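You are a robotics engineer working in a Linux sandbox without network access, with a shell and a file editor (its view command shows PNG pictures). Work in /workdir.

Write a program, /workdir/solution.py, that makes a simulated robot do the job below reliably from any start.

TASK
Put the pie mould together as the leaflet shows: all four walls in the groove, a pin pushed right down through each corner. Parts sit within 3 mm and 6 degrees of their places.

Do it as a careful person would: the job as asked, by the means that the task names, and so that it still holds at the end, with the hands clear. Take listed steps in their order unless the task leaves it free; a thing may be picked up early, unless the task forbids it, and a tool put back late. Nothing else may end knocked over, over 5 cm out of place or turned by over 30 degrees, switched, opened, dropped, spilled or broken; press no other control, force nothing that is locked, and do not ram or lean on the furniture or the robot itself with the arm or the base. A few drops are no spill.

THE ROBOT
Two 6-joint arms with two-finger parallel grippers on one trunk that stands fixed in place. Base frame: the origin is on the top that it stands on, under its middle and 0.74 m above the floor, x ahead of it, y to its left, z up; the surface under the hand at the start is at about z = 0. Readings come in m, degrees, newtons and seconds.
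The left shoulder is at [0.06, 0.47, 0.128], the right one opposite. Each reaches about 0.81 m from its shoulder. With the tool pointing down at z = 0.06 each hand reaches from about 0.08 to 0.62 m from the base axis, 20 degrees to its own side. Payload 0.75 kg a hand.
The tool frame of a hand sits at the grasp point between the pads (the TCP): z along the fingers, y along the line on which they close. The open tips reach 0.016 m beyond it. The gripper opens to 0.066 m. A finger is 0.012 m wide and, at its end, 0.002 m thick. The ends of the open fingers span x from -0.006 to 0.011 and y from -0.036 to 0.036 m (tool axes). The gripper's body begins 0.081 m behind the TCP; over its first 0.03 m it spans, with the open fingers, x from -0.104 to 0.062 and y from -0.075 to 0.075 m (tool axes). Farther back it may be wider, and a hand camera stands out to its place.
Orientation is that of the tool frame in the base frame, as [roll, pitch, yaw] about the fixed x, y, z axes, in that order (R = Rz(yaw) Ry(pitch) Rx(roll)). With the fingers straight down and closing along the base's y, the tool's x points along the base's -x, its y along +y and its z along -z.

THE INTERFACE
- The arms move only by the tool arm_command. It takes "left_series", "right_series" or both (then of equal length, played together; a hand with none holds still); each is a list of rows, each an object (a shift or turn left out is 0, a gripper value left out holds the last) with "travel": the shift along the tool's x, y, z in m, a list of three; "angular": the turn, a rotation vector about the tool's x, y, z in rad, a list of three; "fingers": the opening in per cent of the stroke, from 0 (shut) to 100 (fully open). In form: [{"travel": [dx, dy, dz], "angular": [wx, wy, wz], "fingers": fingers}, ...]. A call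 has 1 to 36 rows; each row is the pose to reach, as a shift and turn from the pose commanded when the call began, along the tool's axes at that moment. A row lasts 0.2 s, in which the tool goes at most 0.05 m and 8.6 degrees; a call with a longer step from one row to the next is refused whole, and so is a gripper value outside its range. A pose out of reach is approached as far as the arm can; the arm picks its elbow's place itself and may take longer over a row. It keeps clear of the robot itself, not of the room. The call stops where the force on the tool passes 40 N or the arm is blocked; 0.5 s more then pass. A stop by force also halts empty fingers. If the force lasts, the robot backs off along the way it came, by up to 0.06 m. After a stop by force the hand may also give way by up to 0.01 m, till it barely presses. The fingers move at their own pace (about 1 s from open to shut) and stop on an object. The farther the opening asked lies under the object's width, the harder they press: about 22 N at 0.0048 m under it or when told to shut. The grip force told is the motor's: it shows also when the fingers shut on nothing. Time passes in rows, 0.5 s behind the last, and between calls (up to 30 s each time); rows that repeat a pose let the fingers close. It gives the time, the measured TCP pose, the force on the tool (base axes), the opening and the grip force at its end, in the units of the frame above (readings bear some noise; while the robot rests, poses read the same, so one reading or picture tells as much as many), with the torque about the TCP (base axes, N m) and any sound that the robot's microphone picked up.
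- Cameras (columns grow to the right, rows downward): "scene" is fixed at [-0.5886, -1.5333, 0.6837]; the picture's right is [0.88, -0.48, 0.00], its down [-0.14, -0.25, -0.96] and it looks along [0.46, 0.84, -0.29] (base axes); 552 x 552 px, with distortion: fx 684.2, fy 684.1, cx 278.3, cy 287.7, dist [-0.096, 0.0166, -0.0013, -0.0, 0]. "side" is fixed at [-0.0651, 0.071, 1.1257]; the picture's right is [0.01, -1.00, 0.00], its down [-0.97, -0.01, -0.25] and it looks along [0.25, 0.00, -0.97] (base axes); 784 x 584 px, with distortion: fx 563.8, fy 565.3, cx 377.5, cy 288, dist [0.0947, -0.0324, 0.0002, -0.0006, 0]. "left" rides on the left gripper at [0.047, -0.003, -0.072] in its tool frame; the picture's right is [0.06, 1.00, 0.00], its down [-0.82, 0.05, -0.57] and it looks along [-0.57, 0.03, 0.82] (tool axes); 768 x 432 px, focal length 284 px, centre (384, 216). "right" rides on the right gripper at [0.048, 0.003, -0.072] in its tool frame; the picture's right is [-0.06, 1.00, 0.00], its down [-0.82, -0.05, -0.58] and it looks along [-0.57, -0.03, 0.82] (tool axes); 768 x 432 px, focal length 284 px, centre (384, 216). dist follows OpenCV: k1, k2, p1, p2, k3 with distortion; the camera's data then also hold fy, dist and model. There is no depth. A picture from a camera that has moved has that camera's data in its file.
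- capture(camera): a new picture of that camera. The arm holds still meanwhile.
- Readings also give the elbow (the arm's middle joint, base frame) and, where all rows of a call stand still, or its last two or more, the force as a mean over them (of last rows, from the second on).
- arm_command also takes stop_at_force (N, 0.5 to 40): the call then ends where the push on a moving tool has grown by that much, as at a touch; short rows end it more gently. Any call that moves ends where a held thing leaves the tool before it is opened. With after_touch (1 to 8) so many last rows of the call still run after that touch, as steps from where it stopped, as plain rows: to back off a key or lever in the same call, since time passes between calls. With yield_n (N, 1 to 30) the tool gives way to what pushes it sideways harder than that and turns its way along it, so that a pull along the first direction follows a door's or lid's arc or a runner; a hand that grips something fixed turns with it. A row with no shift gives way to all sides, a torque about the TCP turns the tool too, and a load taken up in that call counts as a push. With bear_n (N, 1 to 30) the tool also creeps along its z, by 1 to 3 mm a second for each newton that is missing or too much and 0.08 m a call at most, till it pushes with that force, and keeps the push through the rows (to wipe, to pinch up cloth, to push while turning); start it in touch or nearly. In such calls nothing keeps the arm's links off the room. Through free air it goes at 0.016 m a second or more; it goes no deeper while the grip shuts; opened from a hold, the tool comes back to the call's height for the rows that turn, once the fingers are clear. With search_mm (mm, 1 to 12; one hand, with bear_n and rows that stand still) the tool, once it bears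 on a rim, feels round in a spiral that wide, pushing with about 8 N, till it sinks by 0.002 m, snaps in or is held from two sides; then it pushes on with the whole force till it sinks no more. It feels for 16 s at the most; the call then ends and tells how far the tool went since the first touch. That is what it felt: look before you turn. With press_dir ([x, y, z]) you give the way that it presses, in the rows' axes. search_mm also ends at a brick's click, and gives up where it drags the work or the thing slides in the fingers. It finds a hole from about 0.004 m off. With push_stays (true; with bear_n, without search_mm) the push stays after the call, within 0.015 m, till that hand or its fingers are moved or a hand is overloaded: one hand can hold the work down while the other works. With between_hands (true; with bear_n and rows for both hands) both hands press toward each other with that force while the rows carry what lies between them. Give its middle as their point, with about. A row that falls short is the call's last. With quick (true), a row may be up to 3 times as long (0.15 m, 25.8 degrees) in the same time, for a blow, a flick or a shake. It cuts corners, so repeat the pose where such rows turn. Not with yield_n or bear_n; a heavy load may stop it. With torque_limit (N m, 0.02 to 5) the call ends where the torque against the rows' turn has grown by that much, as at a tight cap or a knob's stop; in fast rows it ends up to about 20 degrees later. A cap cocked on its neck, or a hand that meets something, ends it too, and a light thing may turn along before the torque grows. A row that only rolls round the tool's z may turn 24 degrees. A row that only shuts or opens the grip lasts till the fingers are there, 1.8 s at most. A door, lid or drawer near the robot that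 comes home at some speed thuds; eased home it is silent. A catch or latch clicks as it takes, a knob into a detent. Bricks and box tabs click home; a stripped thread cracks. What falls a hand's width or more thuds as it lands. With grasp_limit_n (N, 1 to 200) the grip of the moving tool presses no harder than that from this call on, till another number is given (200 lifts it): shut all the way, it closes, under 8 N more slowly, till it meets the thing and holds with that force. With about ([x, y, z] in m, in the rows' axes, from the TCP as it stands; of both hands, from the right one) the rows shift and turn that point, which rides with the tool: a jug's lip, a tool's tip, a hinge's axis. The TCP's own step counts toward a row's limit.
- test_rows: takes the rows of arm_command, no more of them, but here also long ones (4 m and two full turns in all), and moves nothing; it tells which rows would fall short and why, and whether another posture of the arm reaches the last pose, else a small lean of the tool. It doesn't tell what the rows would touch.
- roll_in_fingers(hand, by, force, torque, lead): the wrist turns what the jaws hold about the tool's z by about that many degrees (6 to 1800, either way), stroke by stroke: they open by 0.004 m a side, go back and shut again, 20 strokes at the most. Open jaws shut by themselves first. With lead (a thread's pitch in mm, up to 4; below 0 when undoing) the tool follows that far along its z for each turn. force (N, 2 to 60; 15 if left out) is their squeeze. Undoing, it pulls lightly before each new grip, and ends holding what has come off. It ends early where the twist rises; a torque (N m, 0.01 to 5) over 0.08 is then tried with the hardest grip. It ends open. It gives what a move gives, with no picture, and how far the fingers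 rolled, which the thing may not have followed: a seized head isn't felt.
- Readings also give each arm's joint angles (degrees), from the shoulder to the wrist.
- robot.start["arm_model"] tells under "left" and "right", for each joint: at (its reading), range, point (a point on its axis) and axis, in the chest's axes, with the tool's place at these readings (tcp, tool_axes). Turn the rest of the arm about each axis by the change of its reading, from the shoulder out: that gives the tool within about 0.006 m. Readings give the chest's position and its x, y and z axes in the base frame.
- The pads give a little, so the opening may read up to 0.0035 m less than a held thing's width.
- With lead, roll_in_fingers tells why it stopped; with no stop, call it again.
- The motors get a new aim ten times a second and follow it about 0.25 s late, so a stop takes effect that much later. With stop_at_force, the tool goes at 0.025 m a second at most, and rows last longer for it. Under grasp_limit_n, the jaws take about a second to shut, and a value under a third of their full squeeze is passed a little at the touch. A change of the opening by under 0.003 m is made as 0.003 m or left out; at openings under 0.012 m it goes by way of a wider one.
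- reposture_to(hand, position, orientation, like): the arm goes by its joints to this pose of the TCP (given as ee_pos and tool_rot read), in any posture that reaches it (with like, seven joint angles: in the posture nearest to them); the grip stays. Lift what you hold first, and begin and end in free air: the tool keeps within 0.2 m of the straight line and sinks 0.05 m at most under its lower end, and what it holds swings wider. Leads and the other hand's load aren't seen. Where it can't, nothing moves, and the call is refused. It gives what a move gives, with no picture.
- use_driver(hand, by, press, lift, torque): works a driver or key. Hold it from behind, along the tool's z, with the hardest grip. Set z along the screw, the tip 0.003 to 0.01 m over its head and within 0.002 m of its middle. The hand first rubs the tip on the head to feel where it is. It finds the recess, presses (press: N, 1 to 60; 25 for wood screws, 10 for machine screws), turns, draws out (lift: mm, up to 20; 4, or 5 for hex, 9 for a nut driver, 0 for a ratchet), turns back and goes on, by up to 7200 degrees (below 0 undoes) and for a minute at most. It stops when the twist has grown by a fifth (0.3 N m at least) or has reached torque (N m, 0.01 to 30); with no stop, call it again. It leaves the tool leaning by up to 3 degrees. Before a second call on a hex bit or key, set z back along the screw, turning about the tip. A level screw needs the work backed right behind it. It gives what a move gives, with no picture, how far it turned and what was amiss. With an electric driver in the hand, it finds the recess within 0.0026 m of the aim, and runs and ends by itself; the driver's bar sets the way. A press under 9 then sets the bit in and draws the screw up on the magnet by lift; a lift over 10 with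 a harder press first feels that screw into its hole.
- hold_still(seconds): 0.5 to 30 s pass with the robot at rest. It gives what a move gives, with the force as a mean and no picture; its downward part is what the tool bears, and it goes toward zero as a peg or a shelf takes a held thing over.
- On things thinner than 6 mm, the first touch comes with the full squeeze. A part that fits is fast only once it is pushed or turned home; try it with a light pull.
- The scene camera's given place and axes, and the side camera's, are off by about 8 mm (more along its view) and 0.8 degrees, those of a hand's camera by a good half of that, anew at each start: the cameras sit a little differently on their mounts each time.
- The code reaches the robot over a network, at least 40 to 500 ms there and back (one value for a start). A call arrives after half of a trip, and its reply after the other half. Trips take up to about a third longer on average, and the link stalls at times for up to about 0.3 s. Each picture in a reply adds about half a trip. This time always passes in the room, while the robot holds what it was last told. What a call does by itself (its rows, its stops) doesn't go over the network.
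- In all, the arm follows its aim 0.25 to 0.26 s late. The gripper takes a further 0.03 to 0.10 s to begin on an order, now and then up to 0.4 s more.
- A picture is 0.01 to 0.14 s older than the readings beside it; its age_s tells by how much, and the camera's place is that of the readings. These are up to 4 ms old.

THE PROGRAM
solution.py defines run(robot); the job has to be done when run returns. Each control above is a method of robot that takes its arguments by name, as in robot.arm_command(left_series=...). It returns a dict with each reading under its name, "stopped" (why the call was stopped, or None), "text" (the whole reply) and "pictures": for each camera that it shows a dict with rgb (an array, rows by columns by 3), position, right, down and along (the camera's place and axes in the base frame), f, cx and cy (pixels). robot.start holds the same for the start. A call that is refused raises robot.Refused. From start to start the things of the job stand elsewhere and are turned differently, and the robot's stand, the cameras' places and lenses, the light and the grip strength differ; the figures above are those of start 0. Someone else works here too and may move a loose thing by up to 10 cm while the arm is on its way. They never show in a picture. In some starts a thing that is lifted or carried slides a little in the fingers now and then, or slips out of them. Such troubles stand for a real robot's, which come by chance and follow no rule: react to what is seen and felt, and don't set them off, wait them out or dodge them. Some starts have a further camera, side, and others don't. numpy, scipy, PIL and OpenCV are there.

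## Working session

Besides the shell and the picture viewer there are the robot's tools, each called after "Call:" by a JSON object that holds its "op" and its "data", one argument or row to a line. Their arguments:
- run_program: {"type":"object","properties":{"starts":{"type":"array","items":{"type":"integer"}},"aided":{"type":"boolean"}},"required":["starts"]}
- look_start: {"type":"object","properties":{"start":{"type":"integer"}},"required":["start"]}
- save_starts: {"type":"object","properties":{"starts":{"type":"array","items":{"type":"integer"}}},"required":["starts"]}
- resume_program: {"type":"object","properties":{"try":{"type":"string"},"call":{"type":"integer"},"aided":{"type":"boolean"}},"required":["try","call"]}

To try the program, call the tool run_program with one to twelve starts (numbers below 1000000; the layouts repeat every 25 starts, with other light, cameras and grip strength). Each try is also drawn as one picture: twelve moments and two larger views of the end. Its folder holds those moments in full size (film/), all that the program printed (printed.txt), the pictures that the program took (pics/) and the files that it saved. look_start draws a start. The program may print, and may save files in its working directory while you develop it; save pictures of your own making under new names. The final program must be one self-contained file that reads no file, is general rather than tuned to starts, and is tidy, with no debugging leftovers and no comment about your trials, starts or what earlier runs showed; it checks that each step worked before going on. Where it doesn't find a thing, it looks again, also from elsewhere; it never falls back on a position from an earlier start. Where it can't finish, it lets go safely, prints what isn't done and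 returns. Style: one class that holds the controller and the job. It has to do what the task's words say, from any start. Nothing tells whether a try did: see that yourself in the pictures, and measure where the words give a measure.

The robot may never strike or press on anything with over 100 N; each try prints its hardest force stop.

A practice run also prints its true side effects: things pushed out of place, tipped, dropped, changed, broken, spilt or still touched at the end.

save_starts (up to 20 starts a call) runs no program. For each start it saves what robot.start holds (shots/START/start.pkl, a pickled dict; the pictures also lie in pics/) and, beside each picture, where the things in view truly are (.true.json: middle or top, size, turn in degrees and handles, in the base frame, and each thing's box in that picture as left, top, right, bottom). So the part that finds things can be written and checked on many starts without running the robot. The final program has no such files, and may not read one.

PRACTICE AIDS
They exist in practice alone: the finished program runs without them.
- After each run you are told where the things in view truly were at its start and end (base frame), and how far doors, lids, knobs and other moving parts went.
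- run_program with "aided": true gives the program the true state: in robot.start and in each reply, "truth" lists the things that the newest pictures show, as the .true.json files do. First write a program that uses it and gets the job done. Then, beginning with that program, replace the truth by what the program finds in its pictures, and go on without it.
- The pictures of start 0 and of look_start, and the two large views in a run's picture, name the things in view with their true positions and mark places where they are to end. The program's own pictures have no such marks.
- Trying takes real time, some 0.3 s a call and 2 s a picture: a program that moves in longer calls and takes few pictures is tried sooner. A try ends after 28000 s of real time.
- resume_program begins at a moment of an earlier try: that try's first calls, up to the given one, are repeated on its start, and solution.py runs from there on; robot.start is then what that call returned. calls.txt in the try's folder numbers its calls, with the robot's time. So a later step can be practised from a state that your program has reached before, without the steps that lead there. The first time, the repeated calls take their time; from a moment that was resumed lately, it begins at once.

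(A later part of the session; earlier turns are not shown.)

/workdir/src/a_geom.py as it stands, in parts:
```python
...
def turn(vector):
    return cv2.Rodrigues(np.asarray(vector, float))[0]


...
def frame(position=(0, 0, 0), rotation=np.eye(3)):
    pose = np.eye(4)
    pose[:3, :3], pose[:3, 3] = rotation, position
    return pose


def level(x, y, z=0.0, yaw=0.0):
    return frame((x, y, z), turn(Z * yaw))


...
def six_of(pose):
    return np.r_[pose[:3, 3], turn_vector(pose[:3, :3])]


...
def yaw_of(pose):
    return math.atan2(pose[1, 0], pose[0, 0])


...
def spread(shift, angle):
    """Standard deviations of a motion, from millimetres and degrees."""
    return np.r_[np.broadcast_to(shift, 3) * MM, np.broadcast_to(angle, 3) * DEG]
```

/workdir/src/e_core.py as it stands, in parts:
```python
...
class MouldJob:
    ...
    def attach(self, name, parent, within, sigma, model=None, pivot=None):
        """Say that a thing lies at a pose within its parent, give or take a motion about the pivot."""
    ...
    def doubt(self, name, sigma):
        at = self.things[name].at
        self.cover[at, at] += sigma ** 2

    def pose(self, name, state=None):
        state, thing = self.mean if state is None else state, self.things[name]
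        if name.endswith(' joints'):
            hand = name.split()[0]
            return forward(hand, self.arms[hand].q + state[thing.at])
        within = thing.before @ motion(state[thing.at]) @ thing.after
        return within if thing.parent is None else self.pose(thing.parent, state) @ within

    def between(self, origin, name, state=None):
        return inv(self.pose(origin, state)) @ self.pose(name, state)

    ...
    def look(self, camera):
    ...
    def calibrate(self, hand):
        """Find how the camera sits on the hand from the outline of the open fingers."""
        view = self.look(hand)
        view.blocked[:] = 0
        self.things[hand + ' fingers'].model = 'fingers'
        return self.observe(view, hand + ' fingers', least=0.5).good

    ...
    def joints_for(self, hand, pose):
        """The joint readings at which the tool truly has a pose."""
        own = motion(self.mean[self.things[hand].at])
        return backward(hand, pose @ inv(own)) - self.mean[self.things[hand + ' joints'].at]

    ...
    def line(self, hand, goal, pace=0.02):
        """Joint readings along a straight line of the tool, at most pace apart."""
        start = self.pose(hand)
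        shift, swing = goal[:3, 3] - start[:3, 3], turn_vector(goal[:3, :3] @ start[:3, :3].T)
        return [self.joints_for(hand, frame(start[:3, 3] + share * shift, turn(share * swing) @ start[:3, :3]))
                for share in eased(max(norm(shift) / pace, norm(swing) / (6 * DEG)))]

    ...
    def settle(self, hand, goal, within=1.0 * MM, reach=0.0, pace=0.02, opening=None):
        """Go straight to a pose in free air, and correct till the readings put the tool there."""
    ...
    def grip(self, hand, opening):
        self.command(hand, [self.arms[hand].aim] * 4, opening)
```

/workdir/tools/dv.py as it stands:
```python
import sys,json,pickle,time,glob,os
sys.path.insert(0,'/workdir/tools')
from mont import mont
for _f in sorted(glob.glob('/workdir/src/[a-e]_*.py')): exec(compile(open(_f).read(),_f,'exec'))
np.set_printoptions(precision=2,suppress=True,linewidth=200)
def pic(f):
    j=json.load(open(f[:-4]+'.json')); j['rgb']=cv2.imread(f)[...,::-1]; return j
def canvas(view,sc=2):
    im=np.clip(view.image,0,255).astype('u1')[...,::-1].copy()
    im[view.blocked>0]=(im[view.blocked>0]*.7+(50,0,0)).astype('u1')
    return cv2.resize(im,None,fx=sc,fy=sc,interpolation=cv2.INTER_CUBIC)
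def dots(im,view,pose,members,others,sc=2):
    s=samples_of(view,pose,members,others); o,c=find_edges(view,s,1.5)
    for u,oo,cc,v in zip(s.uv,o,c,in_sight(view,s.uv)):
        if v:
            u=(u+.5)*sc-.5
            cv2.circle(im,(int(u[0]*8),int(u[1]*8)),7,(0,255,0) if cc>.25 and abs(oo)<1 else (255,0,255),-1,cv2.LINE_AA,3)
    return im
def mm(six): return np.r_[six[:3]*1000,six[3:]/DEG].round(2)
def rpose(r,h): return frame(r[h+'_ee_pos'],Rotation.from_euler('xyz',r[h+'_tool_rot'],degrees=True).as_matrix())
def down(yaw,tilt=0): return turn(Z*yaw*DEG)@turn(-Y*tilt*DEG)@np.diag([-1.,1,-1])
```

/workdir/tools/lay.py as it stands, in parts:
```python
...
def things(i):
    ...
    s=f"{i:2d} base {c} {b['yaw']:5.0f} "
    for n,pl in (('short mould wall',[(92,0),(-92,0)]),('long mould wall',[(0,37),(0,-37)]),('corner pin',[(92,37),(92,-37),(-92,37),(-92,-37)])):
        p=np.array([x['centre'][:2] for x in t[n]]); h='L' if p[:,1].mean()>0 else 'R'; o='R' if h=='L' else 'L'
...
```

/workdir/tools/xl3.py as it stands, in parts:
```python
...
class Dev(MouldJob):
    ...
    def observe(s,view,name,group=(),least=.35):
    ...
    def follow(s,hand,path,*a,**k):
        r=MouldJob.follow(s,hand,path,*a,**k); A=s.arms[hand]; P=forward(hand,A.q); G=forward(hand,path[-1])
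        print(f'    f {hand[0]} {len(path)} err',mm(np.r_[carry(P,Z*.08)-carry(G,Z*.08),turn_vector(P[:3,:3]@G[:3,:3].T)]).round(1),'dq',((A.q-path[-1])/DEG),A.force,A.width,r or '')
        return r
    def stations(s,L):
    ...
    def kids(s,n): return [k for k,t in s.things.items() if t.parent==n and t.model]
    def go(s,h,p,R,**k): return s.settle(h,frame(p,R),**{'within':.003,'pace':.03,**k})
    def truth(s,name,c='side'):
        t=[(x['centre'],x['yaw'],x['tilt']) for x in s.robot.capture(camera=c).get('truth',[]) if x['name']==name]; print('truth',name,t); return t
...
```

View /workdir/start0/pics/000_scene.png

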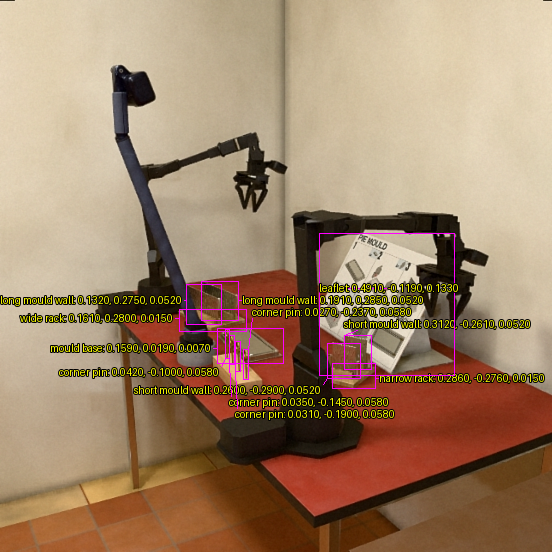

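View /workdir/start0/pics/000_side.png

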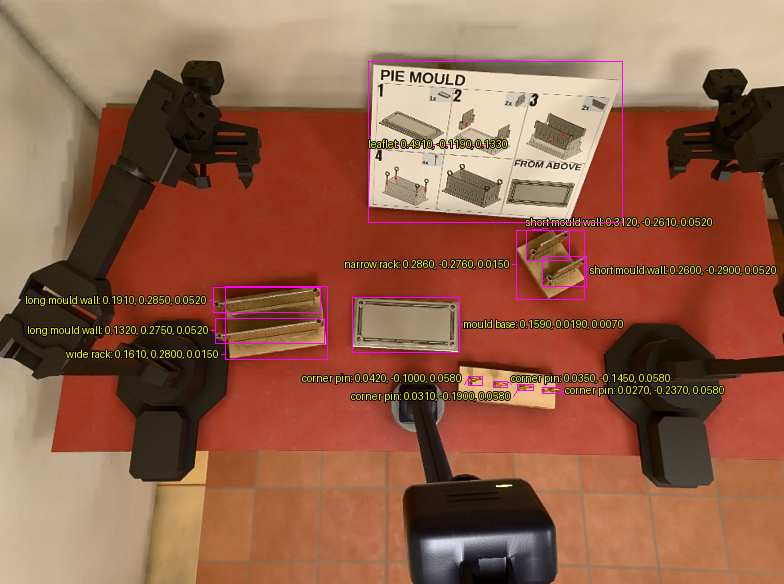

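```bash
cd /workdir; ls runs/010_start0 runs/010_start0/pics | head -80; cat runs/010_start0/printed.txt | cut -c1-200 | head -150
```

```text
runs/010_start0:
calls.txt
film
film.png
o001.jpg
o002.jpg
o003.jpg
o004.jpg
o005.jpg
o006.jpg
o007.jpg
o008.jpg
o009.jpg
o010.jpg
o011.jpg
o012.jpg
o013.jpg
o014.jpg
o015.jpg
o016.jpg
o017.jpg
o018.jpg
o019.jpg
o020.jpg
o021.jpg
o022.jpg
o023.jpg
o024.jpg
o025.jpg
pics
printed.txt
solution.py

runs/010_start0/pics:
000_left.json
000_left.png
000_right.json
000_right.png
000_scene.json
000_scene.png
000_side.json
000_side.png
001_left.json
001_left.png
002_right.json
002_right.png
006_right.json
006_right.png
012_right.json
012_right.png
018_right.json
018_right.png
029_right.json
029_right.png
034_right.json
034_right.png
041_right.json
041_right.png
043_right.json
043_right.png
044_left.json
044_left.png
047_right.json
047_right.png
048_left.json
048_left.png
055_right.json
055_right.png
061_right.json
061_right.png
064_right.json
064_right.png
066_right.json
066_right.png
067_left.json
067_left.png
069_right.json
069_right.png
070_left.json
070_left.png
  o1 l left fingers m 0.74 n 118 |x| 1.6 d [-9.58  1.03  7.33  0.15 -0.19  0.09] sd [0.1  0.08 0.17 0.2  0.25 0.19] 0.3s
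  o2 r right fingers m 0.76 n 118 |x| 1.4 d [ 6.67  0.37 -7.9  -0.35 -0.01 -0.15] sd [0.06 0.06 0.11 0.15 0.17 0.11] 0.3s
    f r 18 err [-0.2 -0.7 -1.4 -0.6 -0.3 -0.5] dq [ 0.66  0.03  0.25 -0.66 -0.15  1.23] [2.6 1.6 0.9] 0.0661 
    f r 7 err [ 1.2 -2.  -1.7 -0.3  0.1 -0. ] dq [-0.34  0.26  0.1  -0.16 -0.12 -0.29] [-0.1 -0.1  0.3] 0.04 
  o3 r narrow rack m 0.64 n 239 |x| 1.8 d [-11.2   -5.34   3.07  -0.96   3.69  -0.87] sd [0.1  0.13 0.18 0.1  0.11 0.09] 0.5s
    f r 4 err [ 3.2 -0.4  1.1 -0.  -0.4 -0. ] dq [-0.22  0.05 -0.31 -0.31  0.01 -0.04] [0.  0.  1.7] 0.04 
    f r 3 err [-1.4 -0.2 -1.2  0.2  0.3  0. ] dq [-0.17  0.03  0.24  0.37 -0.11 -0.36] [1.2 0.4 0.1] 0.04 
    f r 3 err [-2.3  0.6 -0.4  0.   0.4  0. ] dq [0.14 0.02 0.07 0.28 0.16 0.01] [-1.1 -0.1 -0.2] 0.04 
    f r 3 err [ 1.7 -0.5  0.3 -0.  -0.1 -0.2] dq [-0.2   0.08 -0.15 -0.13  0.    0.08] [-1.2 -0.7 -1.4] 0.04 
  o4 r narrow rack m 0.56 n 229 |x| 0.6 d [-0.79  0.15 -0.13 -0.    0.16  0.02] sd [0.07 0.1  0.1  0.07 0.08 0.07] 0.5s
  o4 r short 1 m 0.52 n 91 |x| 0.9 d [-0.15 -0.11  0.16 -0.07  0.13  0.07] sd [0.22 0.23 0.21 0.18 0.17 0.13] 0.1s
    f r 3 err [-0.4 -0.1  0.3 -0.   0.1  0.3] dq [-0.02 -0.03 -0.03  0.04  0.13 -0.34] [-1.5 -0.3 -0.9] 0.04 
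   trim True [-0.25 -0.16  0.59  0.01  0.21  0.3 ]
width 0.0022
    f r 14 err [-1.1  0.7 -1.5  0.2  0.1 -0.1] dq [ 0.05 -0.12  0.41  0.2  -0.37  0.12] [-0.2  0.1 -1.2] 0.0022 
  o5 r short 1 m 0.45 n 62 |x| 1.4 d [0.3  1.5  1.15 0.24 0.09 0.48] sd [0.31 0.37 0.36 0.28 0.24 0.17] 0.3s
    f l 18 err [ 0.3  0.3 -1.2  0.4 -0.2 -0.1] dq [-0.32  0.14  0.09  0.41 -0.06 -0.2 ] [ 1.4 -1.8  1.7] 0.0661 
    f l 9 err [ 3.   3.9 -2.6  0.6 -0.3  0.2] dq [ 0.3  -0.02  0.3   0.6   0.17 -0.2 ] [ 1.  -0.5  1.2] 0.0661 
    f l 3 err [-0.7 -1.1 -0.4 -0.   0.2  0. ] dq [-0.06  0.22 -0.16 -0.18  0.01 -0.01] [-0.8  2.4 -1. ] 0.0661 
    f r 8 err [-1.  -0.1 -4.3 -0.4  0.1  0.7] dq [ 0.2   0.47  0.27 -0.07 -0.25 -0.53] [-1.3 -2.2 -1.9] 0.0022 
    f r 3 err [ 0.3  0.1 -0.  -0.  -0.1 -0.5] dq [ 0.08 -0.02  0.02 -0.15 -0.06  0.57] [ 0.   0.9 -1.4] 0.0022 
    f r 17 err [-1.  -1.1 -2.2 -0.4  0.2  0.2] dq [ 0.05  0.2   0.15  0.06  0.08 -0.16] [-0.8 -2.9 -1.3] 0.0022 
    f r 5 err [ 1.1  0.4  0.9  0.1 -0.1  0.1] dq [-0.09 -0.05 -0.11 -0.07  0.03 -0.17] [-0.4  0.1  1.2] 0.0022 
  o6 r base m 0.71 n 201 |x| 1.5 d [-1.78 -1.73  3.51  0.93 -0.16  0.11] sd [0.12 0.1  0.31 0.24 0.24 0.08] 0.4s
  o6 r short 1 m 0.41 n 61 |x| 0.4 d [ 0.04  0.05 -0.01  0.06 -0.06 -0.  ] sd [0.23 0.28 0.32 0.22 0.18 0.13] 0.1s
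REL [-1.55  2.25 37.63 -0.1  -0.97 -0.01]
    f r 3 err [ 3.  -1.   0.8 -0.2 -0.4 -0.4] dq [-0.13 -0.05 -0.12 -0.48  0.22  0.44] [0.1 0.5 0.7] 0.0022 
    f r 3 err [ 0.  -0.8 -0.8  0.   0.1  0.2] dq [-0.11 -0.07  0.27  0.12 -0.18 -0.34] [0.  1.3 0.9] 0.0022 
    f r 6 err [ 0.4  0.3  0.9  0.2 -0.  -0.1] dq [-0.06 -0.2   0.11  0.02 -0.16  0.01] [-0.5  0.6  0.8] 0.0022 
  o7 r base m 0.72 n 174 |x| 0.7 d [-0.21  0.38  0.24 -0.1  -0.06  0.03] sd [0.12 0.09 0.28 0.25 0.18 0.07] 0.3s
  o7 r short 1 m 0.40 n 61 |x| 0.3 d [ 0.    0.01 -0.02  0.03 -0.01  0.01] sd [0.19 0.25 0.29 0.2  0.15 0.12] 0.1s
REL [ 0.73  0.53 15.76  0.16  0.1  -0.1 ]
    f r 3 err [ 0.5 -0.  -0.6 -0.  -0.2 -0.1] dq [ 0.04  0.02  0.1  -0.15 -0.16  0.18] [ 0.7 -0.3 -0.2] 0.0022 
    f r 3 err [-2.2 -2.4 -2.9 -0.8  0.4  0.2] dq [ 0.05  0.44 -0.03  0.23  0.48 -0.16] [-0.8 -0.2  0. ] 0.0022 
    f r 3 err [-0.8 -1.8  0.1 -0.3  0.1 -0. ] dq [ 0.   -0.06  0.07  0.05  0.33  0.05] [-0.3 -0.9 -0.4] 0.0022 
    f r 3 err [ 0.6 -0.7 -0.2 -0.2 -0.2  0. ] dq [ 0.02  0.05 -0.05 -0.21  0.14  0.05] [ 0.  -1.8 -1.2] 0.0022 
   trim False [ 0.62 -0.6  -2.89 -0.33  0.03  0.05]
    f r 7 err [-0.6  5.8  8.7  1.2 -0.3  0.2] dq [ 0.29 -0.71 -0.75  0.01  0.21  0.13] [-2.4 -1.4 14.3] 0.0023 
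  o8 r base m 0.73 n 158 |x| 1.1 d [ 0.18  0.2  -0.32 -0.49  0.08 -0.05] sd [0.13 0.09 0.28 0.26 0.2  0.07] 0.5s
  o8 r short 1 m 0.37 n 64 |x| 1.5 d [ 0.33 -0.59 -0.13  0.09 -0.14  0.22] sd [0.45 0.59 0.3  0.43 0.31 0.17] 0.2s
REL [-0.19  5.77  7.85  0.88  0.41  0.46]
  o9 r base m 0.44 n 117 |x| 0.3 d [-0.02  0.12 -0.05  0.02 -0.02  0.06] sd [0.25 0.11 0.3  0.3  0.18 0.07] 0.3s
  o9 r short 1 m 0.30 n 76 |x| 2.1 d [ 0.18  0.24 -1.02 -8.25  0.06  0.05] sd [0.34 0.72 0.8  0.51 0.26 0.27] 0.1s
REL [-0.19  5.77  7.85  0.88  0.41  0.46]
truth short mould wall [([0.155, -0.076, 0.044], 178.0, 6), ([0.313, -0.261, 0.052], -61.0, 0)]
    f r 6 err [ 0.5 -1.9 -0.4 -0.4 -0.1 -0.3] dq [ 0.02 -0.03  0.11 -0.23  0.2   0.41] [ 0.7  0.9 -2. ] 0.0254 
  o10 r base m 0.52 n 197 |x| 1.5 d [ 0.12 -0.54  0.23  0.37  0.01 -0.06] sd [0.23 0.1  0.3  0.24 0.2  0.08] 0.3s
  o10 r short 1 m 0.37 n 83 |x| 1.6 d [ 0.25  0.47 -0.31 -8.65  0.28 -0.13] sd [0.52 1.   1.29 0.71 0.39 0.3 ] 0.2s
REL [-0.44  5.32  7.58  9.51  0.18  0.3 ]
truth short mould wall [([0.155, -0.076, 0.044], 178.0, 6), ([0.313, -0.261, 0.052], -61.0, 0)]
    f r 4 err [-0.5 -1.2  0.6 -0.3  0.  -0. ] dq [ 0.05 -0.02 -0.1  -0.05  0.41  0.11] [0.3 0.8 1. ] 0.0254 
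    f r 3 err [ 0.5  0.2 -0.5  0.1 -0.1  0.1] dq [ 0.    0.02  0.07 -0.1  -0.18 -0.03] [0.8 0.7 1.2] 0.0254 
   trim True [ 0.35  0.15  0.28  0.   -0.12  0.07]
    f r 7 err [-1.3  1.  -0.4  0.2  0.   0.2] dq [ 0.15  0.03  0.06  0.09 -0.22 -0.03] [ 0.7 -0.2 -2.3] 0.0022 
  o11 r base m 0.71 n 201 |x| 0.8 d [-0.14  0.29  0.32  0.43 -0.14  0.03] sd [0.12 0.09 0.28 0.23 0.21 0.08] 0.3s
  o11 r short 1 m 0.45 n 59 |x| 1.0 d [-0.73  0.99 -0.19  0.85  0.29  0.39] sd [0.34 0.45 0.3  0.34 0.26 0.21] 0.1s
REL [-1.79  1.83 39.49  0.76 -0.15  0.59]
    f r 3 err [-0.8  0.2 -1.  -0.1  0.1  0.4] dq [ 0.09  0.18 -0.06  0.04  0.02 -0.35] [0.  0.2 0.5] 0.0022 
    f r 3 err [ 1.8 -0.6 -1.5 -0.  -0.2 -0.2] dq [-0.13  0.02  0.25 -0.21 -0.32  0.1 ] [ 0.2  2.3 -1.5] 0.0022 
    f r 3 err [ 0.6 -0.1 -1.   0.1 -0.  -0.2] dq [-0.09 -0.03  0.25  0.02 -0.32  0.07] [-0.3  0.6 -2.6] 0.0022 
    f r 5 err [-0.9 -0.2  1.   0.2 -0.1  0.2] dq [ 0.12 -0.33  0.26 -0.01 -0.15 -0.04] [-0.6  0.2  0.8] 0.0022 
  o12 r base m 0.73 n 167 |x| 1.2 d [ 0.04  0.82  0.06 -0.12  0.04  0.04] sd [0.12 0.1  0.29 0.26 0.18 0.08] 0.4s
  o12 r short 1 m 0.43 n 59 |x| 0.2 d [ 0.01 -0.01 -0.02 -0.01 -0.    0.03] sd [0.24 0.34 0.23 0.26 0.19 0.16] 0.1s
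REL [-0.11 -0.28 15.96  0.25  0.09  0.15]
   trim True [-0.11 -0.28  0.96  0.26  0.09  0.15]
    f r 7 err [-0.1  0.7  0.3  0.  -0.   0.4] dq [ 0.07  0.09 -0.2  -0.04  0.11 -0.27] [1.  1.  0.5] 0.0022 
  o13 r base m 0.70 n 108 |x| 0.3 d [ 0.02  0.35 -0.05 -0.1   0.01  0.04] sd [0.13 0.14 0.35 0.43 0.2  0.08] 0.5s
  o13 r short 1 m 0.44 n 57 |x| 0.2 d [-0.03 -0.03 -0.03 -0.02  0.02  0.07] sd [0.31 0.42 0.27 0.32 0.24 0.19] 0.1s
REL [-0.04  0.4   1.39  0.25  0.21  0.53]
  o14 r base m 0.49 n 117 |x| 0.8 d [-0.1   0.06  0.07 -0.06 -0.06  0.  ] sd [0.13 0.14 0.35 0.42 0.17 0.07] 0.3s
  o14 r short 1 m 0.57 n 80 |x| 1.6 d [-0.27 -0.4  -0.71  5.44 -0.31 -0.4 ] sd [0.26 0.26 0.4  0.23 0.2  0.15] 0.1s
REL [-0.31  0.01  0.76  5.67 -0.02  0.12]
truth short mould wall [([0.154, -0.076, 0.044], 178.0, 6), ([0.313, -0.261, 0.052], -61.0, 0)]
    f r 7 err [ 0.1  1.   1.7  0.4 -0.1 -0.3] dq [ 0.01 -0.24 -0.01  0.03 -0.12  0.26] [ 0.1 -0.1 -1.3] 0.025 
  o15 r base m 0.66 n 177 |x| 1.5 d [-0.35 -0.81  0.09  0.32  0.01 -0.08] sd [0.17 0.1  0.29 0.24 0.18 0.08] 0.4s
  o15 r short 1 m 0.66 n 81 |x| 0.3 d [ 0.13 -0.03 -0.3   0.21 -0.05 -0.02] sd [0.34 0.35 0.56 0.29 0.3  0.19] 0.1s
REL [-0.17  0.    0.38  5.84 -0.34  0.09]
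truth short mould wall [([0.154, -0.076, 0.044], 178.0, 6), ([0.313, -0.261, 0.052], -61.0, 0)]
    f r 5 err [ 0.6  0.   0.  -0.2  0.1 -0.1] dq [-0.09  0.22 -0.32 -0.    0.33  0.05] [-0.9  0.7  0.6] 0.025 
    f r 3 err [ 0.9 -0.7 -1.4 -0.  -0.2 -0.2] dq [-0.01  0.01  0.25 -0.22 -0.29  0.29] [0.1 0.8 1.3] 0.025 
    f r 3 err [ 0.5  0.5 -0.4  0.2 -0.1  0.2] dq [-0.03 -0.06  0.15 -0.03 -0.32 -0.21] [ 0.2 -0.4  0.5] 0.025 
    f r 3 err [-1.2  0.5 -0.1  0.1  0.2  0.1] dq [ 0.04  0.02  0.01  0.23 -0.05 -0.13] [ 0.3 -0.4 -0.6] 0.025 
    f r 3 err [-1.2 -0.2 -0.2 -0.1  0.4  0.1] dq [-0.07  0.08 -0.05  0.36  0.17 -0.3 ] [-0.5 -0.5 -0.9] 0.025 
   trim True [-0.77 -0.18 -2.04 -0.11  0.67  0.08]
    f r 7 err [ 1.  -2.4 -2.5 -0.4 -0.1 -0.5] dq [-0.06  0.09  0.36 -0.25 -0.08  0.52] [ 0.4 -0.4 -1.9] 0.0022 
  o16 r base m 0.71 n 196 |x| 0.9 d [-0.56  0.4   0.37  0.48 -0.11 -0.05] sd [0.12 0.09 0.29 0.25 0.2  0.08] 0.3s
  o16 r short 1 m 0.48 n 59 |x| 1.4 d [-0.76  0.79  1.99  0.7  -0.36  0.34] sd [0.32 0.41 0.28 0.3  0.25 0.19] 0.1s
REL [-0.18 -0.73 37.15  0.27 -0.45 -0.02]
    f r 3 err [-0.6 -1.6  0.2 -0.1  0.2  0.1] dq [-0.08 -0.15  0.18  0.14  0.16 -0.18] [-0.5  0.5  1.2] 0.0022 
    f r 3 err [ 0.9 -0.3 -0.5 -0.  -0.1 -0.3] dq [-0.07  0.01  0.08 -0.1  -0.09  0.29] [-0.6 -2.4 -0.1] 0.0022 
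    f r 6 err [ 0.9 -0.2 -0.3 -0.1 -0.1 -0.2] dq [-0.02  0.09 -0.08 -0.17  0.06  0.22] [ 0.9  0.5 -0.1] 0.0022 
  o17 r base m 0.72 n 161 |x| 1.3 d [0.22 1.08 0.03 0.03 0.08 0.07] sd [0.12 0.1  0.3  0.28 0.17 0.08] 0.3s
  o17 r short 1 m 0.45 n 61 |x| 0.2 d [ 0.03  0.05  0.    0.02 -0.03  0.02] sd [0.23 0.3  0.21 0.22 0.18 0.14] 0.1s
REL [ 1.89 -0.35 14.61 -0.   -0.16 -0.23]
    f r 3 err [ 0.2 -1.  -0.9 -0.1 -0.1  0.3] dq [ 0.02 -0.02  0.22 -0.11 -0.1  -0.22] [ 0.5 -0.2  0.4] 0.0022 
    f r 3 err [-0.4  0.9 -1.4  0.1  0.2  0.1] dq [-0.03  0.17  0.05  0.2  -0.28 -0.19] [0.2 0.7 0.5] 0.0022 
    f r 3 err [-0.5  0.6 -0.2  0.1  0.1  0.1] dq [ 0.01  0.06 -0.04  0.14 -0.06 -0.12] [ 0.5 -0.3 -0.3] 0.0022 
    f r 3 err [ 1.4 -1.  -0.3 -0.2 -0.4 -0.4] dq [ 0.06 -0.04  0.1  -0.43 -0.02  0.62] [-0.5 -0.9  0.2] 0.0022 
   trim False [ 1.37 -0.86 -3.07 -0.08 -0.12 -0.4 ]
    f r 8 err [-1.2  1.   3.7  0.4 -0.1  0.1] dq [ 0.17 -0.51 -0.01  0.05  0.11  0.01] [-0.6 -0.3  8.8] 0.0022 
  o18 r base m 0.70 n 99 |x| 0.4 d [-0.26  0.23  0.   -0.15  0.01 -0.15] sd [0.14 0.15 0.39 0.5  0.22 0.08] 0.5s
  o18 r short 1 m 0.43 n 61 |x| 0.4 d [ 0.09 -0.18 -0.   -0.16 -0.09  0.14] sd [0.29 0.4  0.25 0.3  0.23 0.17] 0.1s
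REL [ 0.67  0.26 -0.27  0.2  -0.05  0.03]
  o19 r base m 0.71 n 97 |x| 0.9 d [-0.1   0.12 -0.04 -0.14 -0.15  0.03] sd [0.1  0.15 0.4  0.46 0.19 0.08] 0.8s
  o19 r short 1 m 0.44 n 83 |x| 0.4 d [ 0.   -0.24  0.67  0.28  0.09 -0.02] sd [0.3  0.35 0.26 0.26 0.23 0.15] 0.3s
REL [0.68 0.02 0.35 0.49 0.01 0.01]
truth short mould wall [([0.155, -0.074, 0.044], 177.0, 0), ([0.313, -0.261, 0.052], -61.0, 0)]
    f r 7 err [ 0.6 -0.9 -0.8  0.  -0.2 -0.2] dq [-0.02 -0.17  0.38 -0.14 -0.31  0.14] [ 0.5  0.2 -0.8] 0.025 
  o20 r base m 0.69 n 185 |x| 1.5 d [-0.6  -0.67  0.1   0.27  0.02 -0.01] sd [0.11 0.09 0.27 0.25 0.18 0.07] 0.4s
  o20 r short 1 m 0.49 n 85 |x| 0.6 d [ 0.18 -0.42 -0.06 -0.41 -0.13 -0.37] sd [0.4  0.32 0.47 0.26 0.32 0.18] 0.1s
REL [ 0.87 -0.4   0.2   0.04 -0.37 -0.37]
truth short mould wall [([0.155, -0.074, 0.044], 177.0, 0), ([0.313, -0.261, 0.052], -61.0, 0)]
    f r 4 err [-0.4  0.   0.5 -0.   0.1 -0.2] dq [-0.03 -0.   -0.1   0.13  0.17  0.1 ] [0.2 0.6 1.1] 0.025 
   trim True [-0.22 -0.04  0.53 -0.01  0.22 -0.17]
    f r 7 err [ 0.1 -0.3 -1.  -0.2 -0.1  0.2] dq [ 0.1   0.11  0.03 -0.18 -0.02 -0.02] [ 0.2 -0.6 -2.2] 0.0022 
  o21 r base m 0.71 n 196 |x| 0.6 d [-0.04 -0.02  0.14  0.31 -0.03 -0.05] sd [0.12 0.09 0.29 0.24 0.21 0.08] 0.4s
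  o21 r short 1 m 0.41 n 61 |x| 0.8 d [ 0.42  0.77  0.18  0.67 -0.3   0.34] sd [0.34 0.47 0.29 0.36 0.27 0.21] 0.1s
REL [-0.82  0.32 39.03  0.4  -0.44  0.4 ]
    f r 3 err [-0.3 -0.  -0.6 -0.1 -0.1  0.5] dq [ 0.13  0.11 -0.05 -0.14  0.03 -0.34] [0.  0.3 0.3] 0.0022 
    f r 6 err [-0.6  0.8  1.1 -0.1  0.1  0.5] dq [ 0.08  0.14 -0.42  0.03  0.4  -0.37] [0.5 0.  0.5] 0.0022 
  o22 r base m 0.76 n 166 |x| 1.7 d [ 0.42  1.14  0.3  -0.08 -0.03  0.04] sd [0.12 0.09 0.28 0.25 0.17 0.07] 0.3s
  o22 r short 1 m 0.43 n 61 |x| 0.1 d [ 0.03  0.01 -0.01 -0.   -0.02  0.  ] sd [0.25 0.34 0.22 0.26 0.19 0.16] 0.1s
REL [ 0.53  0.35 15.81 -0.13  0.15  0.4 ]
    f r 3 err [ 0.7 -0.7 -1.  -0.1 -0.1 -0.2] dq [-0.04  0.03  0.16 -0.13 -0.13  0.19] [0.1 0.4 0.3] 0.0022 
    f r 3 err [-0.   0.2 -1.1  0.   0.  -0.3] dq [-0.03  0.05  0.16  0.07 -0.27  0.22] [ 0.5  1.2 -0.3] 0.0022 
   trim True [-0.1   0.13 -1.32 -0.07  0.36 -0.28]
    f r 6 err [ 0.3 -0.5 -0.3  0.1 -0.1  0.1] dq [-0.03 -0.14  0.28 -0.03 -0.24 -0.15] [-0.7  1.2  1. ] 0.0022 
  o23 r base m 0.71 n 109 |x| 0.4 d [-0.17  0.27 -0.31 -0.08  0.14  0.1 ] sd [0.12 0.14 0.35 0.45 0.2  0.07] 0.8s
  o23 r short 1 m 0.45 n 60 |x| 0.4 d [ 0.07  0.28 -0.02  0.24 -0.05  0.02] sd [0.31 0.4  0.26 0.3  0.24 0.18] 0.3s
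REL [ 0.34  0.07  2.78  0.41  0.37 -0.23]
  o24 r base m 0.68 n 114 |x| 1.2 d [-0.13 -0.28 -0.13 -0.09 -0.03 -0.09] sd [0.11 0.14 0.34 0.42 0.17 0.07] 0.4s
  o24 r short 1 m 0.48 n 88 |x| 1.3 d [-0.49 -0.35 -2.19 -0.26 -0.5  -0.17] sd [0.27 0.25 0.44 0.21 0.21 0.14] 0.1s
REL [-0.19 -0.24  0.75  0.11 -0.02 -0.4 ]
truth short mould wall [([0.154, -0.074, 0.044], 177.0, 0), ([0.313, -0.261, 0.052], -61.0, 0)]
    f r 7 err [-0.3  1.3 -0.3  0.3  0.2 -0.1] dq [-0.12  0.06 -0.    0.32 -0.24 -0.16] [ 0.3  0.  -1.8] 0.025 
  o25 r base m 0.68 n 199 |x| 1.3 d [-0.33 -0.33  0.22  0.33 -0.06 -0.01] sd [0.11 0.09 0.25 0.24 0.18 0.07] 0.4s
  o25 r short 1 m 0.54 n 88 |x| 0.3 d [ 0.16 -0.01 -0.26 -0.   -0.03 -0.  ] sd [0.38 0.32 0.55 0.26 0.33 0.18] 0.1s
REL [-0.03 -0.25  0.44  0.08 -0.28 -0.41]
truth short mould wall [([0.154, -0.074, 0.044], 177.0, 0), ([0.313, -0.261, 0.052], -61.0, 0)]
```

```bash
cd /workdir/tools; python mont.py /tmp/m.png 2 0.62 ../runs/010_start0/o003.jpg ../runs/010_start0/o017.jpg ../runs/010_start0/o018.jpg ../runs/010_start0/o020.jpg; cat mont.py crop.py
```

```text
import sys,cv2,numpy as np
def mont(ims,cols,out,scale=1.0,labels=None):
    h=max(i.shape[0] for i in ims); w=max(i.shape[1] for i in ims)
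    rows=(len(ims)+cols-1)//cols
    M=np.zeros((rows*h,cols*w,3),np.uint8)
    for k,i in enumerate(ims):
        i=i.copy()
        if labels: cv2.putText(i,str(labels[k]),(5,22),0,0.7,(0,255,255),2)
        M[(k//cols)*h:(k//cols)*h+i.shape[0],(k%cols)*w:(k%cols)*w+i.shape[1]]=i
    if scale!=1: M=cv2.resize(M,None,fx=scale,fy=scale,interpolation=cv2.INTER_AREA if scale<1 else cv2.INTER_CUBIC)
    cv2.imwrite(out,M)
if __name__=='__main__':
    out=sys.argv[1]; cols=int(sys.argv[2]); sc=float(sys.argv[3])
    mont([cv2.imread(f) for f in sys.argv[4:]],cols,out,sc,[f.split('/')[-1][:-4] for f in sys.argv[4:]])
import sys,cv2,numpy as np
sys.path.insert(0,'/workdir/tools')
from mont import mont
# crop.py out cols scale file:x0,y0,x1,y1 ...
out=sys.argv[1]; cols=int(sys.argv[2]); sc=float(sys.argv[3]); ims=[]
for a in sys.argv[4:]:
    f,b=a.split(':'); x0,y0,x1,y1=map(int,b.split(','))
    ims.append(cv2.resize(cv2.imread(f)[y0:y1,x0:x1],None,fx=sc,fy=sc,interpolation=cv2.INTER_CUBIC))
mont(ims,cols,out)
```

View /tmp/m.png

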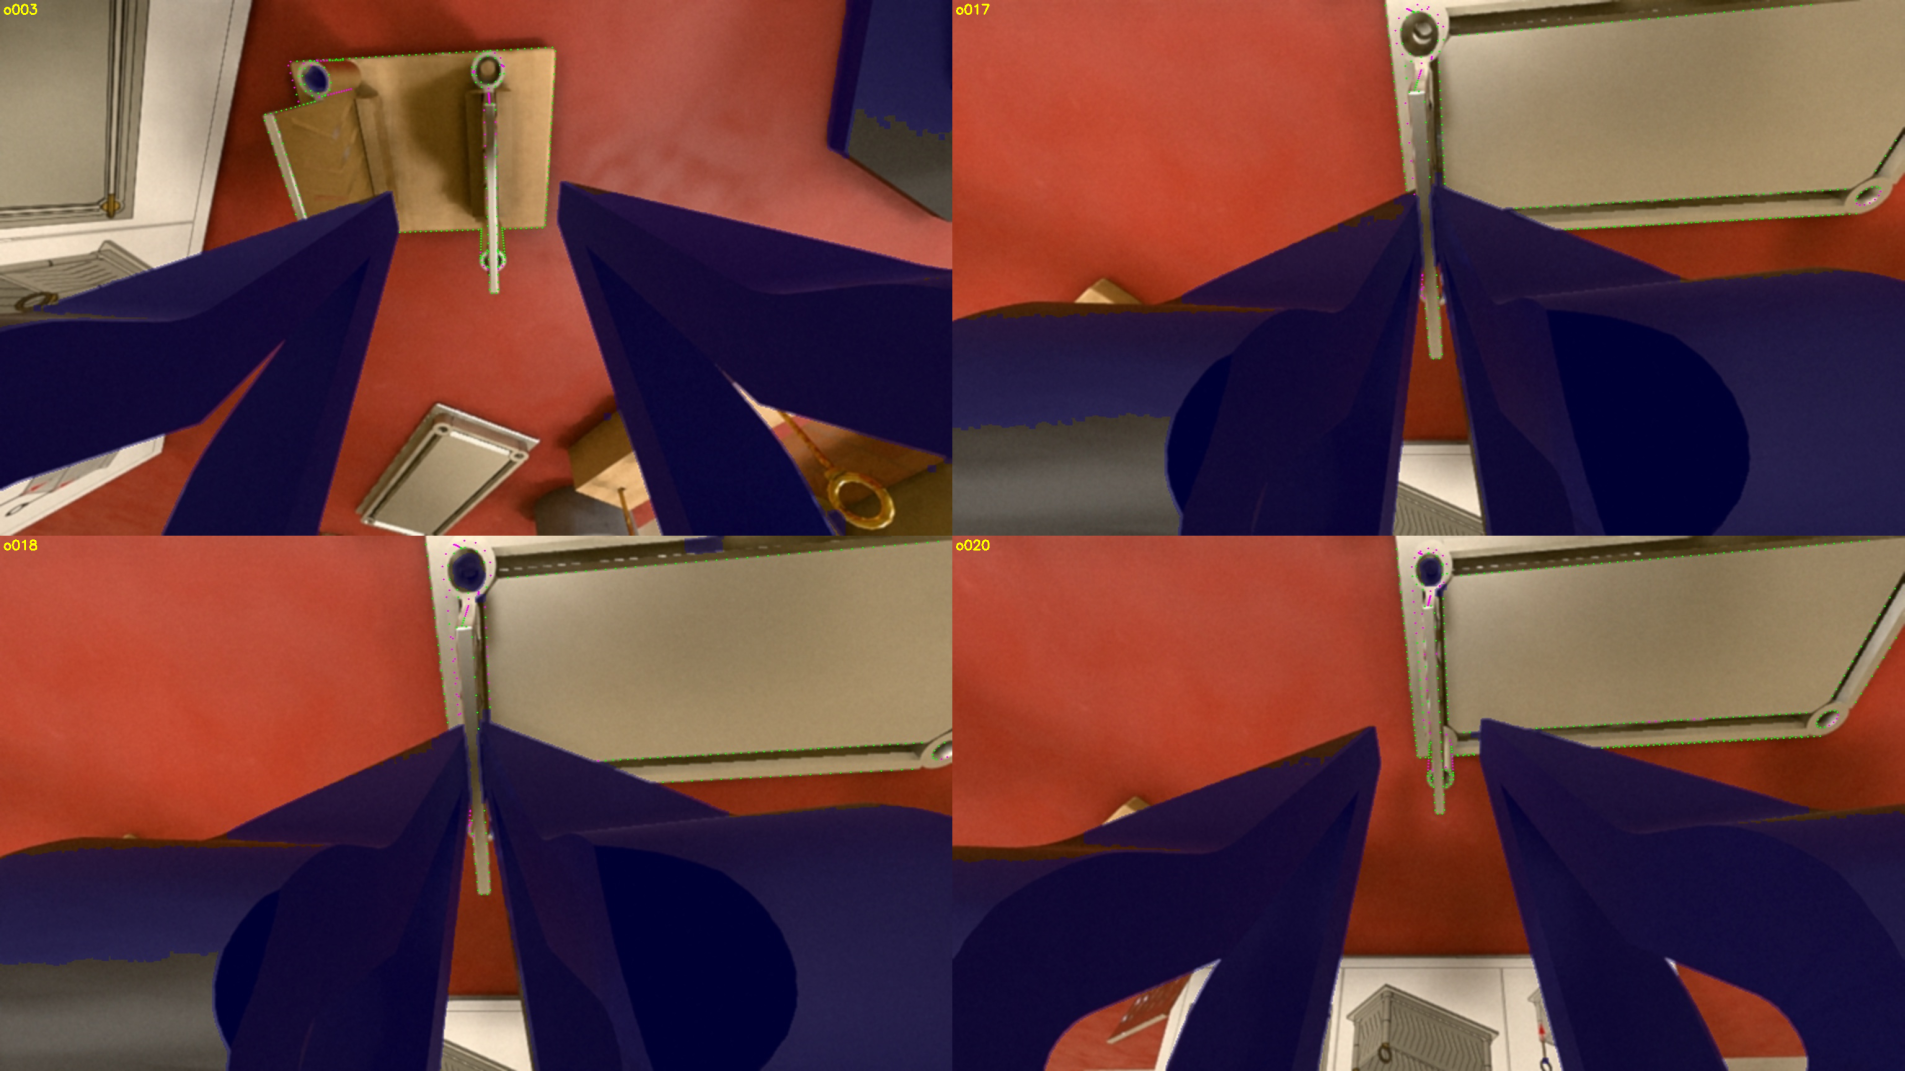

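```bash
cd /workdir
cat > tools/xl4.py <<'E'
from xl3 import *
SEATS={'short':[level(k*.092,0,.004,90*DEG) for k in (-1,1)],'long':[level(0,k*.037,.004,0) for k in (-1,1)],
       'pin':[level(a*.092,b*.037,.006,0) for a in (-1,1) for b in (-1,1)]}
class Ex(Dev):
    def near(s,h,poses): return min(poses,key=lambda g:norm(s.joints_for(h,g)-s.arms[h].q))
    def take(s,h,w,yaw,z,tilt=0,lift=.11,opening=.04):
        rack=s.things[w].parent
        k=max((0,1),key=lambda k:math.cos(yaw_of(s.pose(w))+k*math.pi-yaw*DEG))
        G=lambda dz: s.pose(w)@frame((0,0,z+dz),down(180*k,tilt))
        s.settle(h,G(.09),.005,opening=opening,pace=.03); v=s.look(h); s.observe(v,rack,s.kids(rack))
        s.settle(h,G(.04),.003); v=s.look(h); s.observe(v,rack,s.kids(rack)); s.observe(v,w,least=.3)
        s.settle(h,G(0),.0015,pace=.01); v=s.look(h); s.observe(v,rack,s.kids(rack)); s.observe(v,w,least=.3)
        s.settle(h,G(0),.0012)
        s.grip(h,0); s.grip(h,0); print('width',s.arms[h].width); s.doubt(rack,NUDGE)
        held=s.between(h,w); e=inv(frame((0,0,z),down(180*k,tilt))); print('held',mm(six_of(held@inv(e))))
        held=frame((e[0,3]*0+held[0,3],0,held[2,3]),e[:3,:3])
        s.attach(w,h,held,spread((2,.6,2),(1,2,1)),pivot=frame()); s.doubt(h,spread(.5,.3))
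        s.follow(h,s.line(h,frame(Z*lift)@s.pose(h),.01),free=False)
        v=s.look(h); s.observe(v,w,least=.3)
    def T(s,h,w,seat,off=frame()):
        return s.near(h,[s.pose('base')@seat@off@level(0,0,0,k*math.pi)@s.between(w,h) for k in (0,1)])
    def see(s,w,seat,cams,also=()):
        for c in cams:
            v=s.look(c); s.observe(v,'base')
            for o in also: s.observe(v,o,least=.3)
            s.observe(v,w,least=.3)
        a=[inv(seat)@s.between('base',w)@level(0,0,0,k*math.pi) for k in (0,1)]
        r=mm(six_of(max(a,key=np.trace))); print('REL',w,r); return r
    def put(s,h,w,seat,lean,hover,also=()):
        up=lambda z: frame(Z*z)
        for z in hover:
            s.settle(h,s.T(h,w,seat,up(z)),.002,.07,pace=.01); s.see(w,seat,[h],also)
        s.settle(h,s.T(h,w,seat,up(hover[-1])),.0012,.07)
        s.follow(h,s.line(h,s.T(h,w,seat,up(-.003)),.003),free=False); s.doubt('base',NUDGE); s.doubt(h,spread(.5,.3)); s.doubt(w,spread(.5,.5))
        r=s.see(w,seat,[h],also)
        if lean:
            s.follow(h,s.line(h,s.T(h,w,seat,frame(Z*-.002,turn(X*lean*DEG))),.002),free=False); s.doubt('base',NUDGE); s.doubt(h,spread(.5,.3)); s.see(w,seat,[h])
        s.attach(w,'base',s.between('base',w),spread((1,1,1),(4,.5,.5)))
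        s.grip(h,.03)
        s.follow(h,s.line(h,frame(Z*.04)@s.pose(h),.01)); s.see(w,seat,[h])
        s.follow(h,s.line(h,frame(Z*.06)@s.pose(h),.02))
E
cat > solution.py <<'E'
import sys; sys.path.insert(0,'/workdir/tools')
from xl4 import *
def run(robot):
    s=Ex(robot); h='right'
    for k in HANDS: s.calibrate(k)
    s.stations(0); print('base',mm(six_of(s.pose('base'))))
    seats=sorted(SEATS['short'],key=lambda t:-(s.pose('base')@t)[1,3])
    for w,seat in zip(('short 1','short 0'),seats):
        s.go(h,[.25,-.33,.2],down(90))
        s.take(h,w,120,.078)
        s.go(h,[.2,-.15,.19],down(90)); s.go(h,[.17,-.07,.18],down(0))
        out=1 if seat[0,3]>0 else -1
        s.put(h,w,seat,4*out,(.05,.018))
        s.go(h,[.17,-.07,.18],down(0)); s.go(h,[.2,-.15,.19],down(90))
    s.go(h,[.25,-.33,.2],down(90)); s.truth('short mould wall')
    h='left'
    seats=sorted(SEATS['long'],key=lambda t:-(s.pose('base')@t)[0,3])
    for w,seat in zip(('long 1','long 0'),seats):
        s.go(h,[.2,.28,.2],down(-90))
        s.take(h,w,-90,.078,lift=.10)
        s.go(h,[.17,.1,.19],down(-90))
        s.put(h,w,seat,0,(.09,.055),also=('short 0','short 1'))
    s.go(h,[.2,.28,.2],down(-90)); s.truth('short mould wall'); s.truth('long mould wall')
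E
```

```text
(no output)
```

Call:
{"op": "run_program", "data": {
  "starts": [0],
  "aided": true
}}

```text
start 0: the program crashed; ended at 40 s after 25 calls; force stops 0; side effects: pm end is still touched; picture: runs/012_start0/film.png
truly, at the start (base frame, m): mould base middle [0.159, 0.019, 0.007], turned 88.0 degrees; short mould wall middle [0.26, -0.29, 0.052], turned -61.0 degrees; long mould wall middle [0.132, 0.275, 0.052], turned -81.0 degrees; short mould wall middle [0.312, -0.261, 0.052], turned -61.0 degrees; long mould wall middle [0.191, 0.285, 0.052], turned -81.0 degrees; corner pin middle [0.042, -0.1, 0.058], turned -95.0 degrees; corner pin middle [0.035, -0.145, 0.058], turned -95.0 degrees; corner pin middle [0.031, -0.19, 0.058], turned -95.0 degrees; corner pin middle [0.027, -0.237, 0.058], turned -95.0 degrees; narrow rack middle [0.286, -0.276, 0.015], turned -61.0 degrees; wide rack middle [0.161, 0.28, 0.015], turned -81.0 degrees; leaflet middle [0.491, -0.119, 0.133], turned -94.0 degrees
truly, at the end (base frame, m): mould base middle [0.159, 0.019, 0.007], turned 88.0 degrees; short mould wall middle [0.145, 0.01, 0.055], turned 179.0 degrees; long mould wall middle [0.132, 0.275, 0.052], turned -81.0 degrees; short mould wall middle [0.311, -0.261, 0.052], turned -61.0 degrees; long mould wall middle [0.191, 0.285, 0.052], turned -81.0 degrees; corner pin middle [0.042, -0.1, 0.058], turned -95.0 degrees; corner pin middle [0.035, -0.145, 0.058], turned -95.0 degrees; corner pin middle [0.031, -0.19, 0.058], turned -95.0 degrees; corner pin middle [0.027, -0.237, 0.058], turned -95.0 degrees; pin block middle [0.034, -0.169, 0.018], turned -95.0 degrees; wide rack middle [0.161, 0.28, 0.015],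 turned -81.0 degrees; narrow rack middle [0.285, -0.276, 0.015], turned -61.0 degrees; leaflet middle [0.491, -0.119, 0.133], turned -94.0 degrees
 -3.3] 0.0022 
    f r 17 err [-0.6 -1.6 -2.9 -0.5  0.2  0.6] dq [ 0.01  0.23  0.24  0.01  0.07 -0.64] [-0.3 -2.1 -1.4] 0.0022 
    f r 3 err [-0.2  0.5  0.2  0.  -0.2 -0.2] dq [ 0.17 -0.   -0.04 -0.2  -0.07  0.35] [ 0.6  1.6 -0.8] 0.0022 
    f r 21 err [ 2.5 -0.1 -5.5 -0.1 -0.2  0.4] dq [-0.15 -2.91  6.92 -0.29 -3.9  -0.83] [0.8 1.4 0.6] 0.0022 
    f r 4 err [-0.4 -1.4  1.5  0.1 -0.2  0.4] dq [ 0.1  -4.12  7.92 -0.26 -3.9  -0.57] [ 0.5  2.  -1.3] 0.0022 
    f r 4 err [ -1.7  -7.5 -15.9  -1.4   0.2   0. ] dq [ 0.04 -6.67 16.31 -0.18 -8.22 -0.56] [1.9 5.4 0.1] 0.0022 
    f r 6 err [ -3.  -23.2   4.8   0.9  -0.3  -0.2] dq [ -0.07 -17.74  33.09  -0.35 -16.25  -0.94] [-0.6  3.4 -0.9] 0.0022 
    f r 7 err [-10.9 -85.1 -30.    0.9  -1.1   0.1] dq [ -0.06 -32.65  65.55  -1.05 -33.91  -2.11] [-0.2  3.6  3.8] 0.0022 
  o7 r base m 0.69 n 188 |x| 1.1 d [-2.04 -3.51  4.06 -0.12 -0.26  0.18] sd [0.27 0.06 0.17 0.27 0.32 0.04] 0.4s
  o7 r short 1 m 0.44 n 61 |x| 1.2 d [ 0.17 -0.19  0.02 -0.19 -0.11 -0.13] sd [0.23 0.3  0.32 0.22 0.22 0.13] 0.1s
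REL short 1 [ 12.9  101.11  11.07  -0.77   0.92   1.89]
Traceback (most recent call last):
  File "solution.py", line 13, in run
    s.put(h,w,seat,4*out,(.05,.018))
    ~~~~~^^^^^^^^^^^^^^^^^^^^^^^^^^^
  File "/workdir/tools/xl4.py", line 32, in put
    s.settle(h,s.T(h,w,seat,up(z)),.002,.07,pace=.01); s.see(w,seat,[h],also)
    ~~~~~~~~^^^^^^^^^^^^^^^^^^^^^^^^^^^^^^^^^^^^^^^^^
  File "/workdir/src/e_core.py", line 176, in settle
    if self.follow(hand, self.line(hand, goal, pace), opening):
       ~~~~~~~~~~~^^^^^^^^^^^^^^^^^^^^^^^^^^^^^^^^^^^^^^^^^^^^
  File "/workdir/tools/xl3.py", line 14, in follow
    r=MouldJob.follow(s,hand,path,*a,**k); A=s.arms[hand]; P=forward(hand,A.q); G=forward(hand,path[-1])
  File "/workdir/src/e_core.py", line 151, in follow
    stopped = self.command(hand, aims[first:first + 36], opening, **options)
  File "/workdir/src/e_core.py", line 123, in command
    reply = self.robot.arm_command(**{hand + '_series': rows}, **options)
Refused: row 11 steps farther than a row can; nothing moved
```

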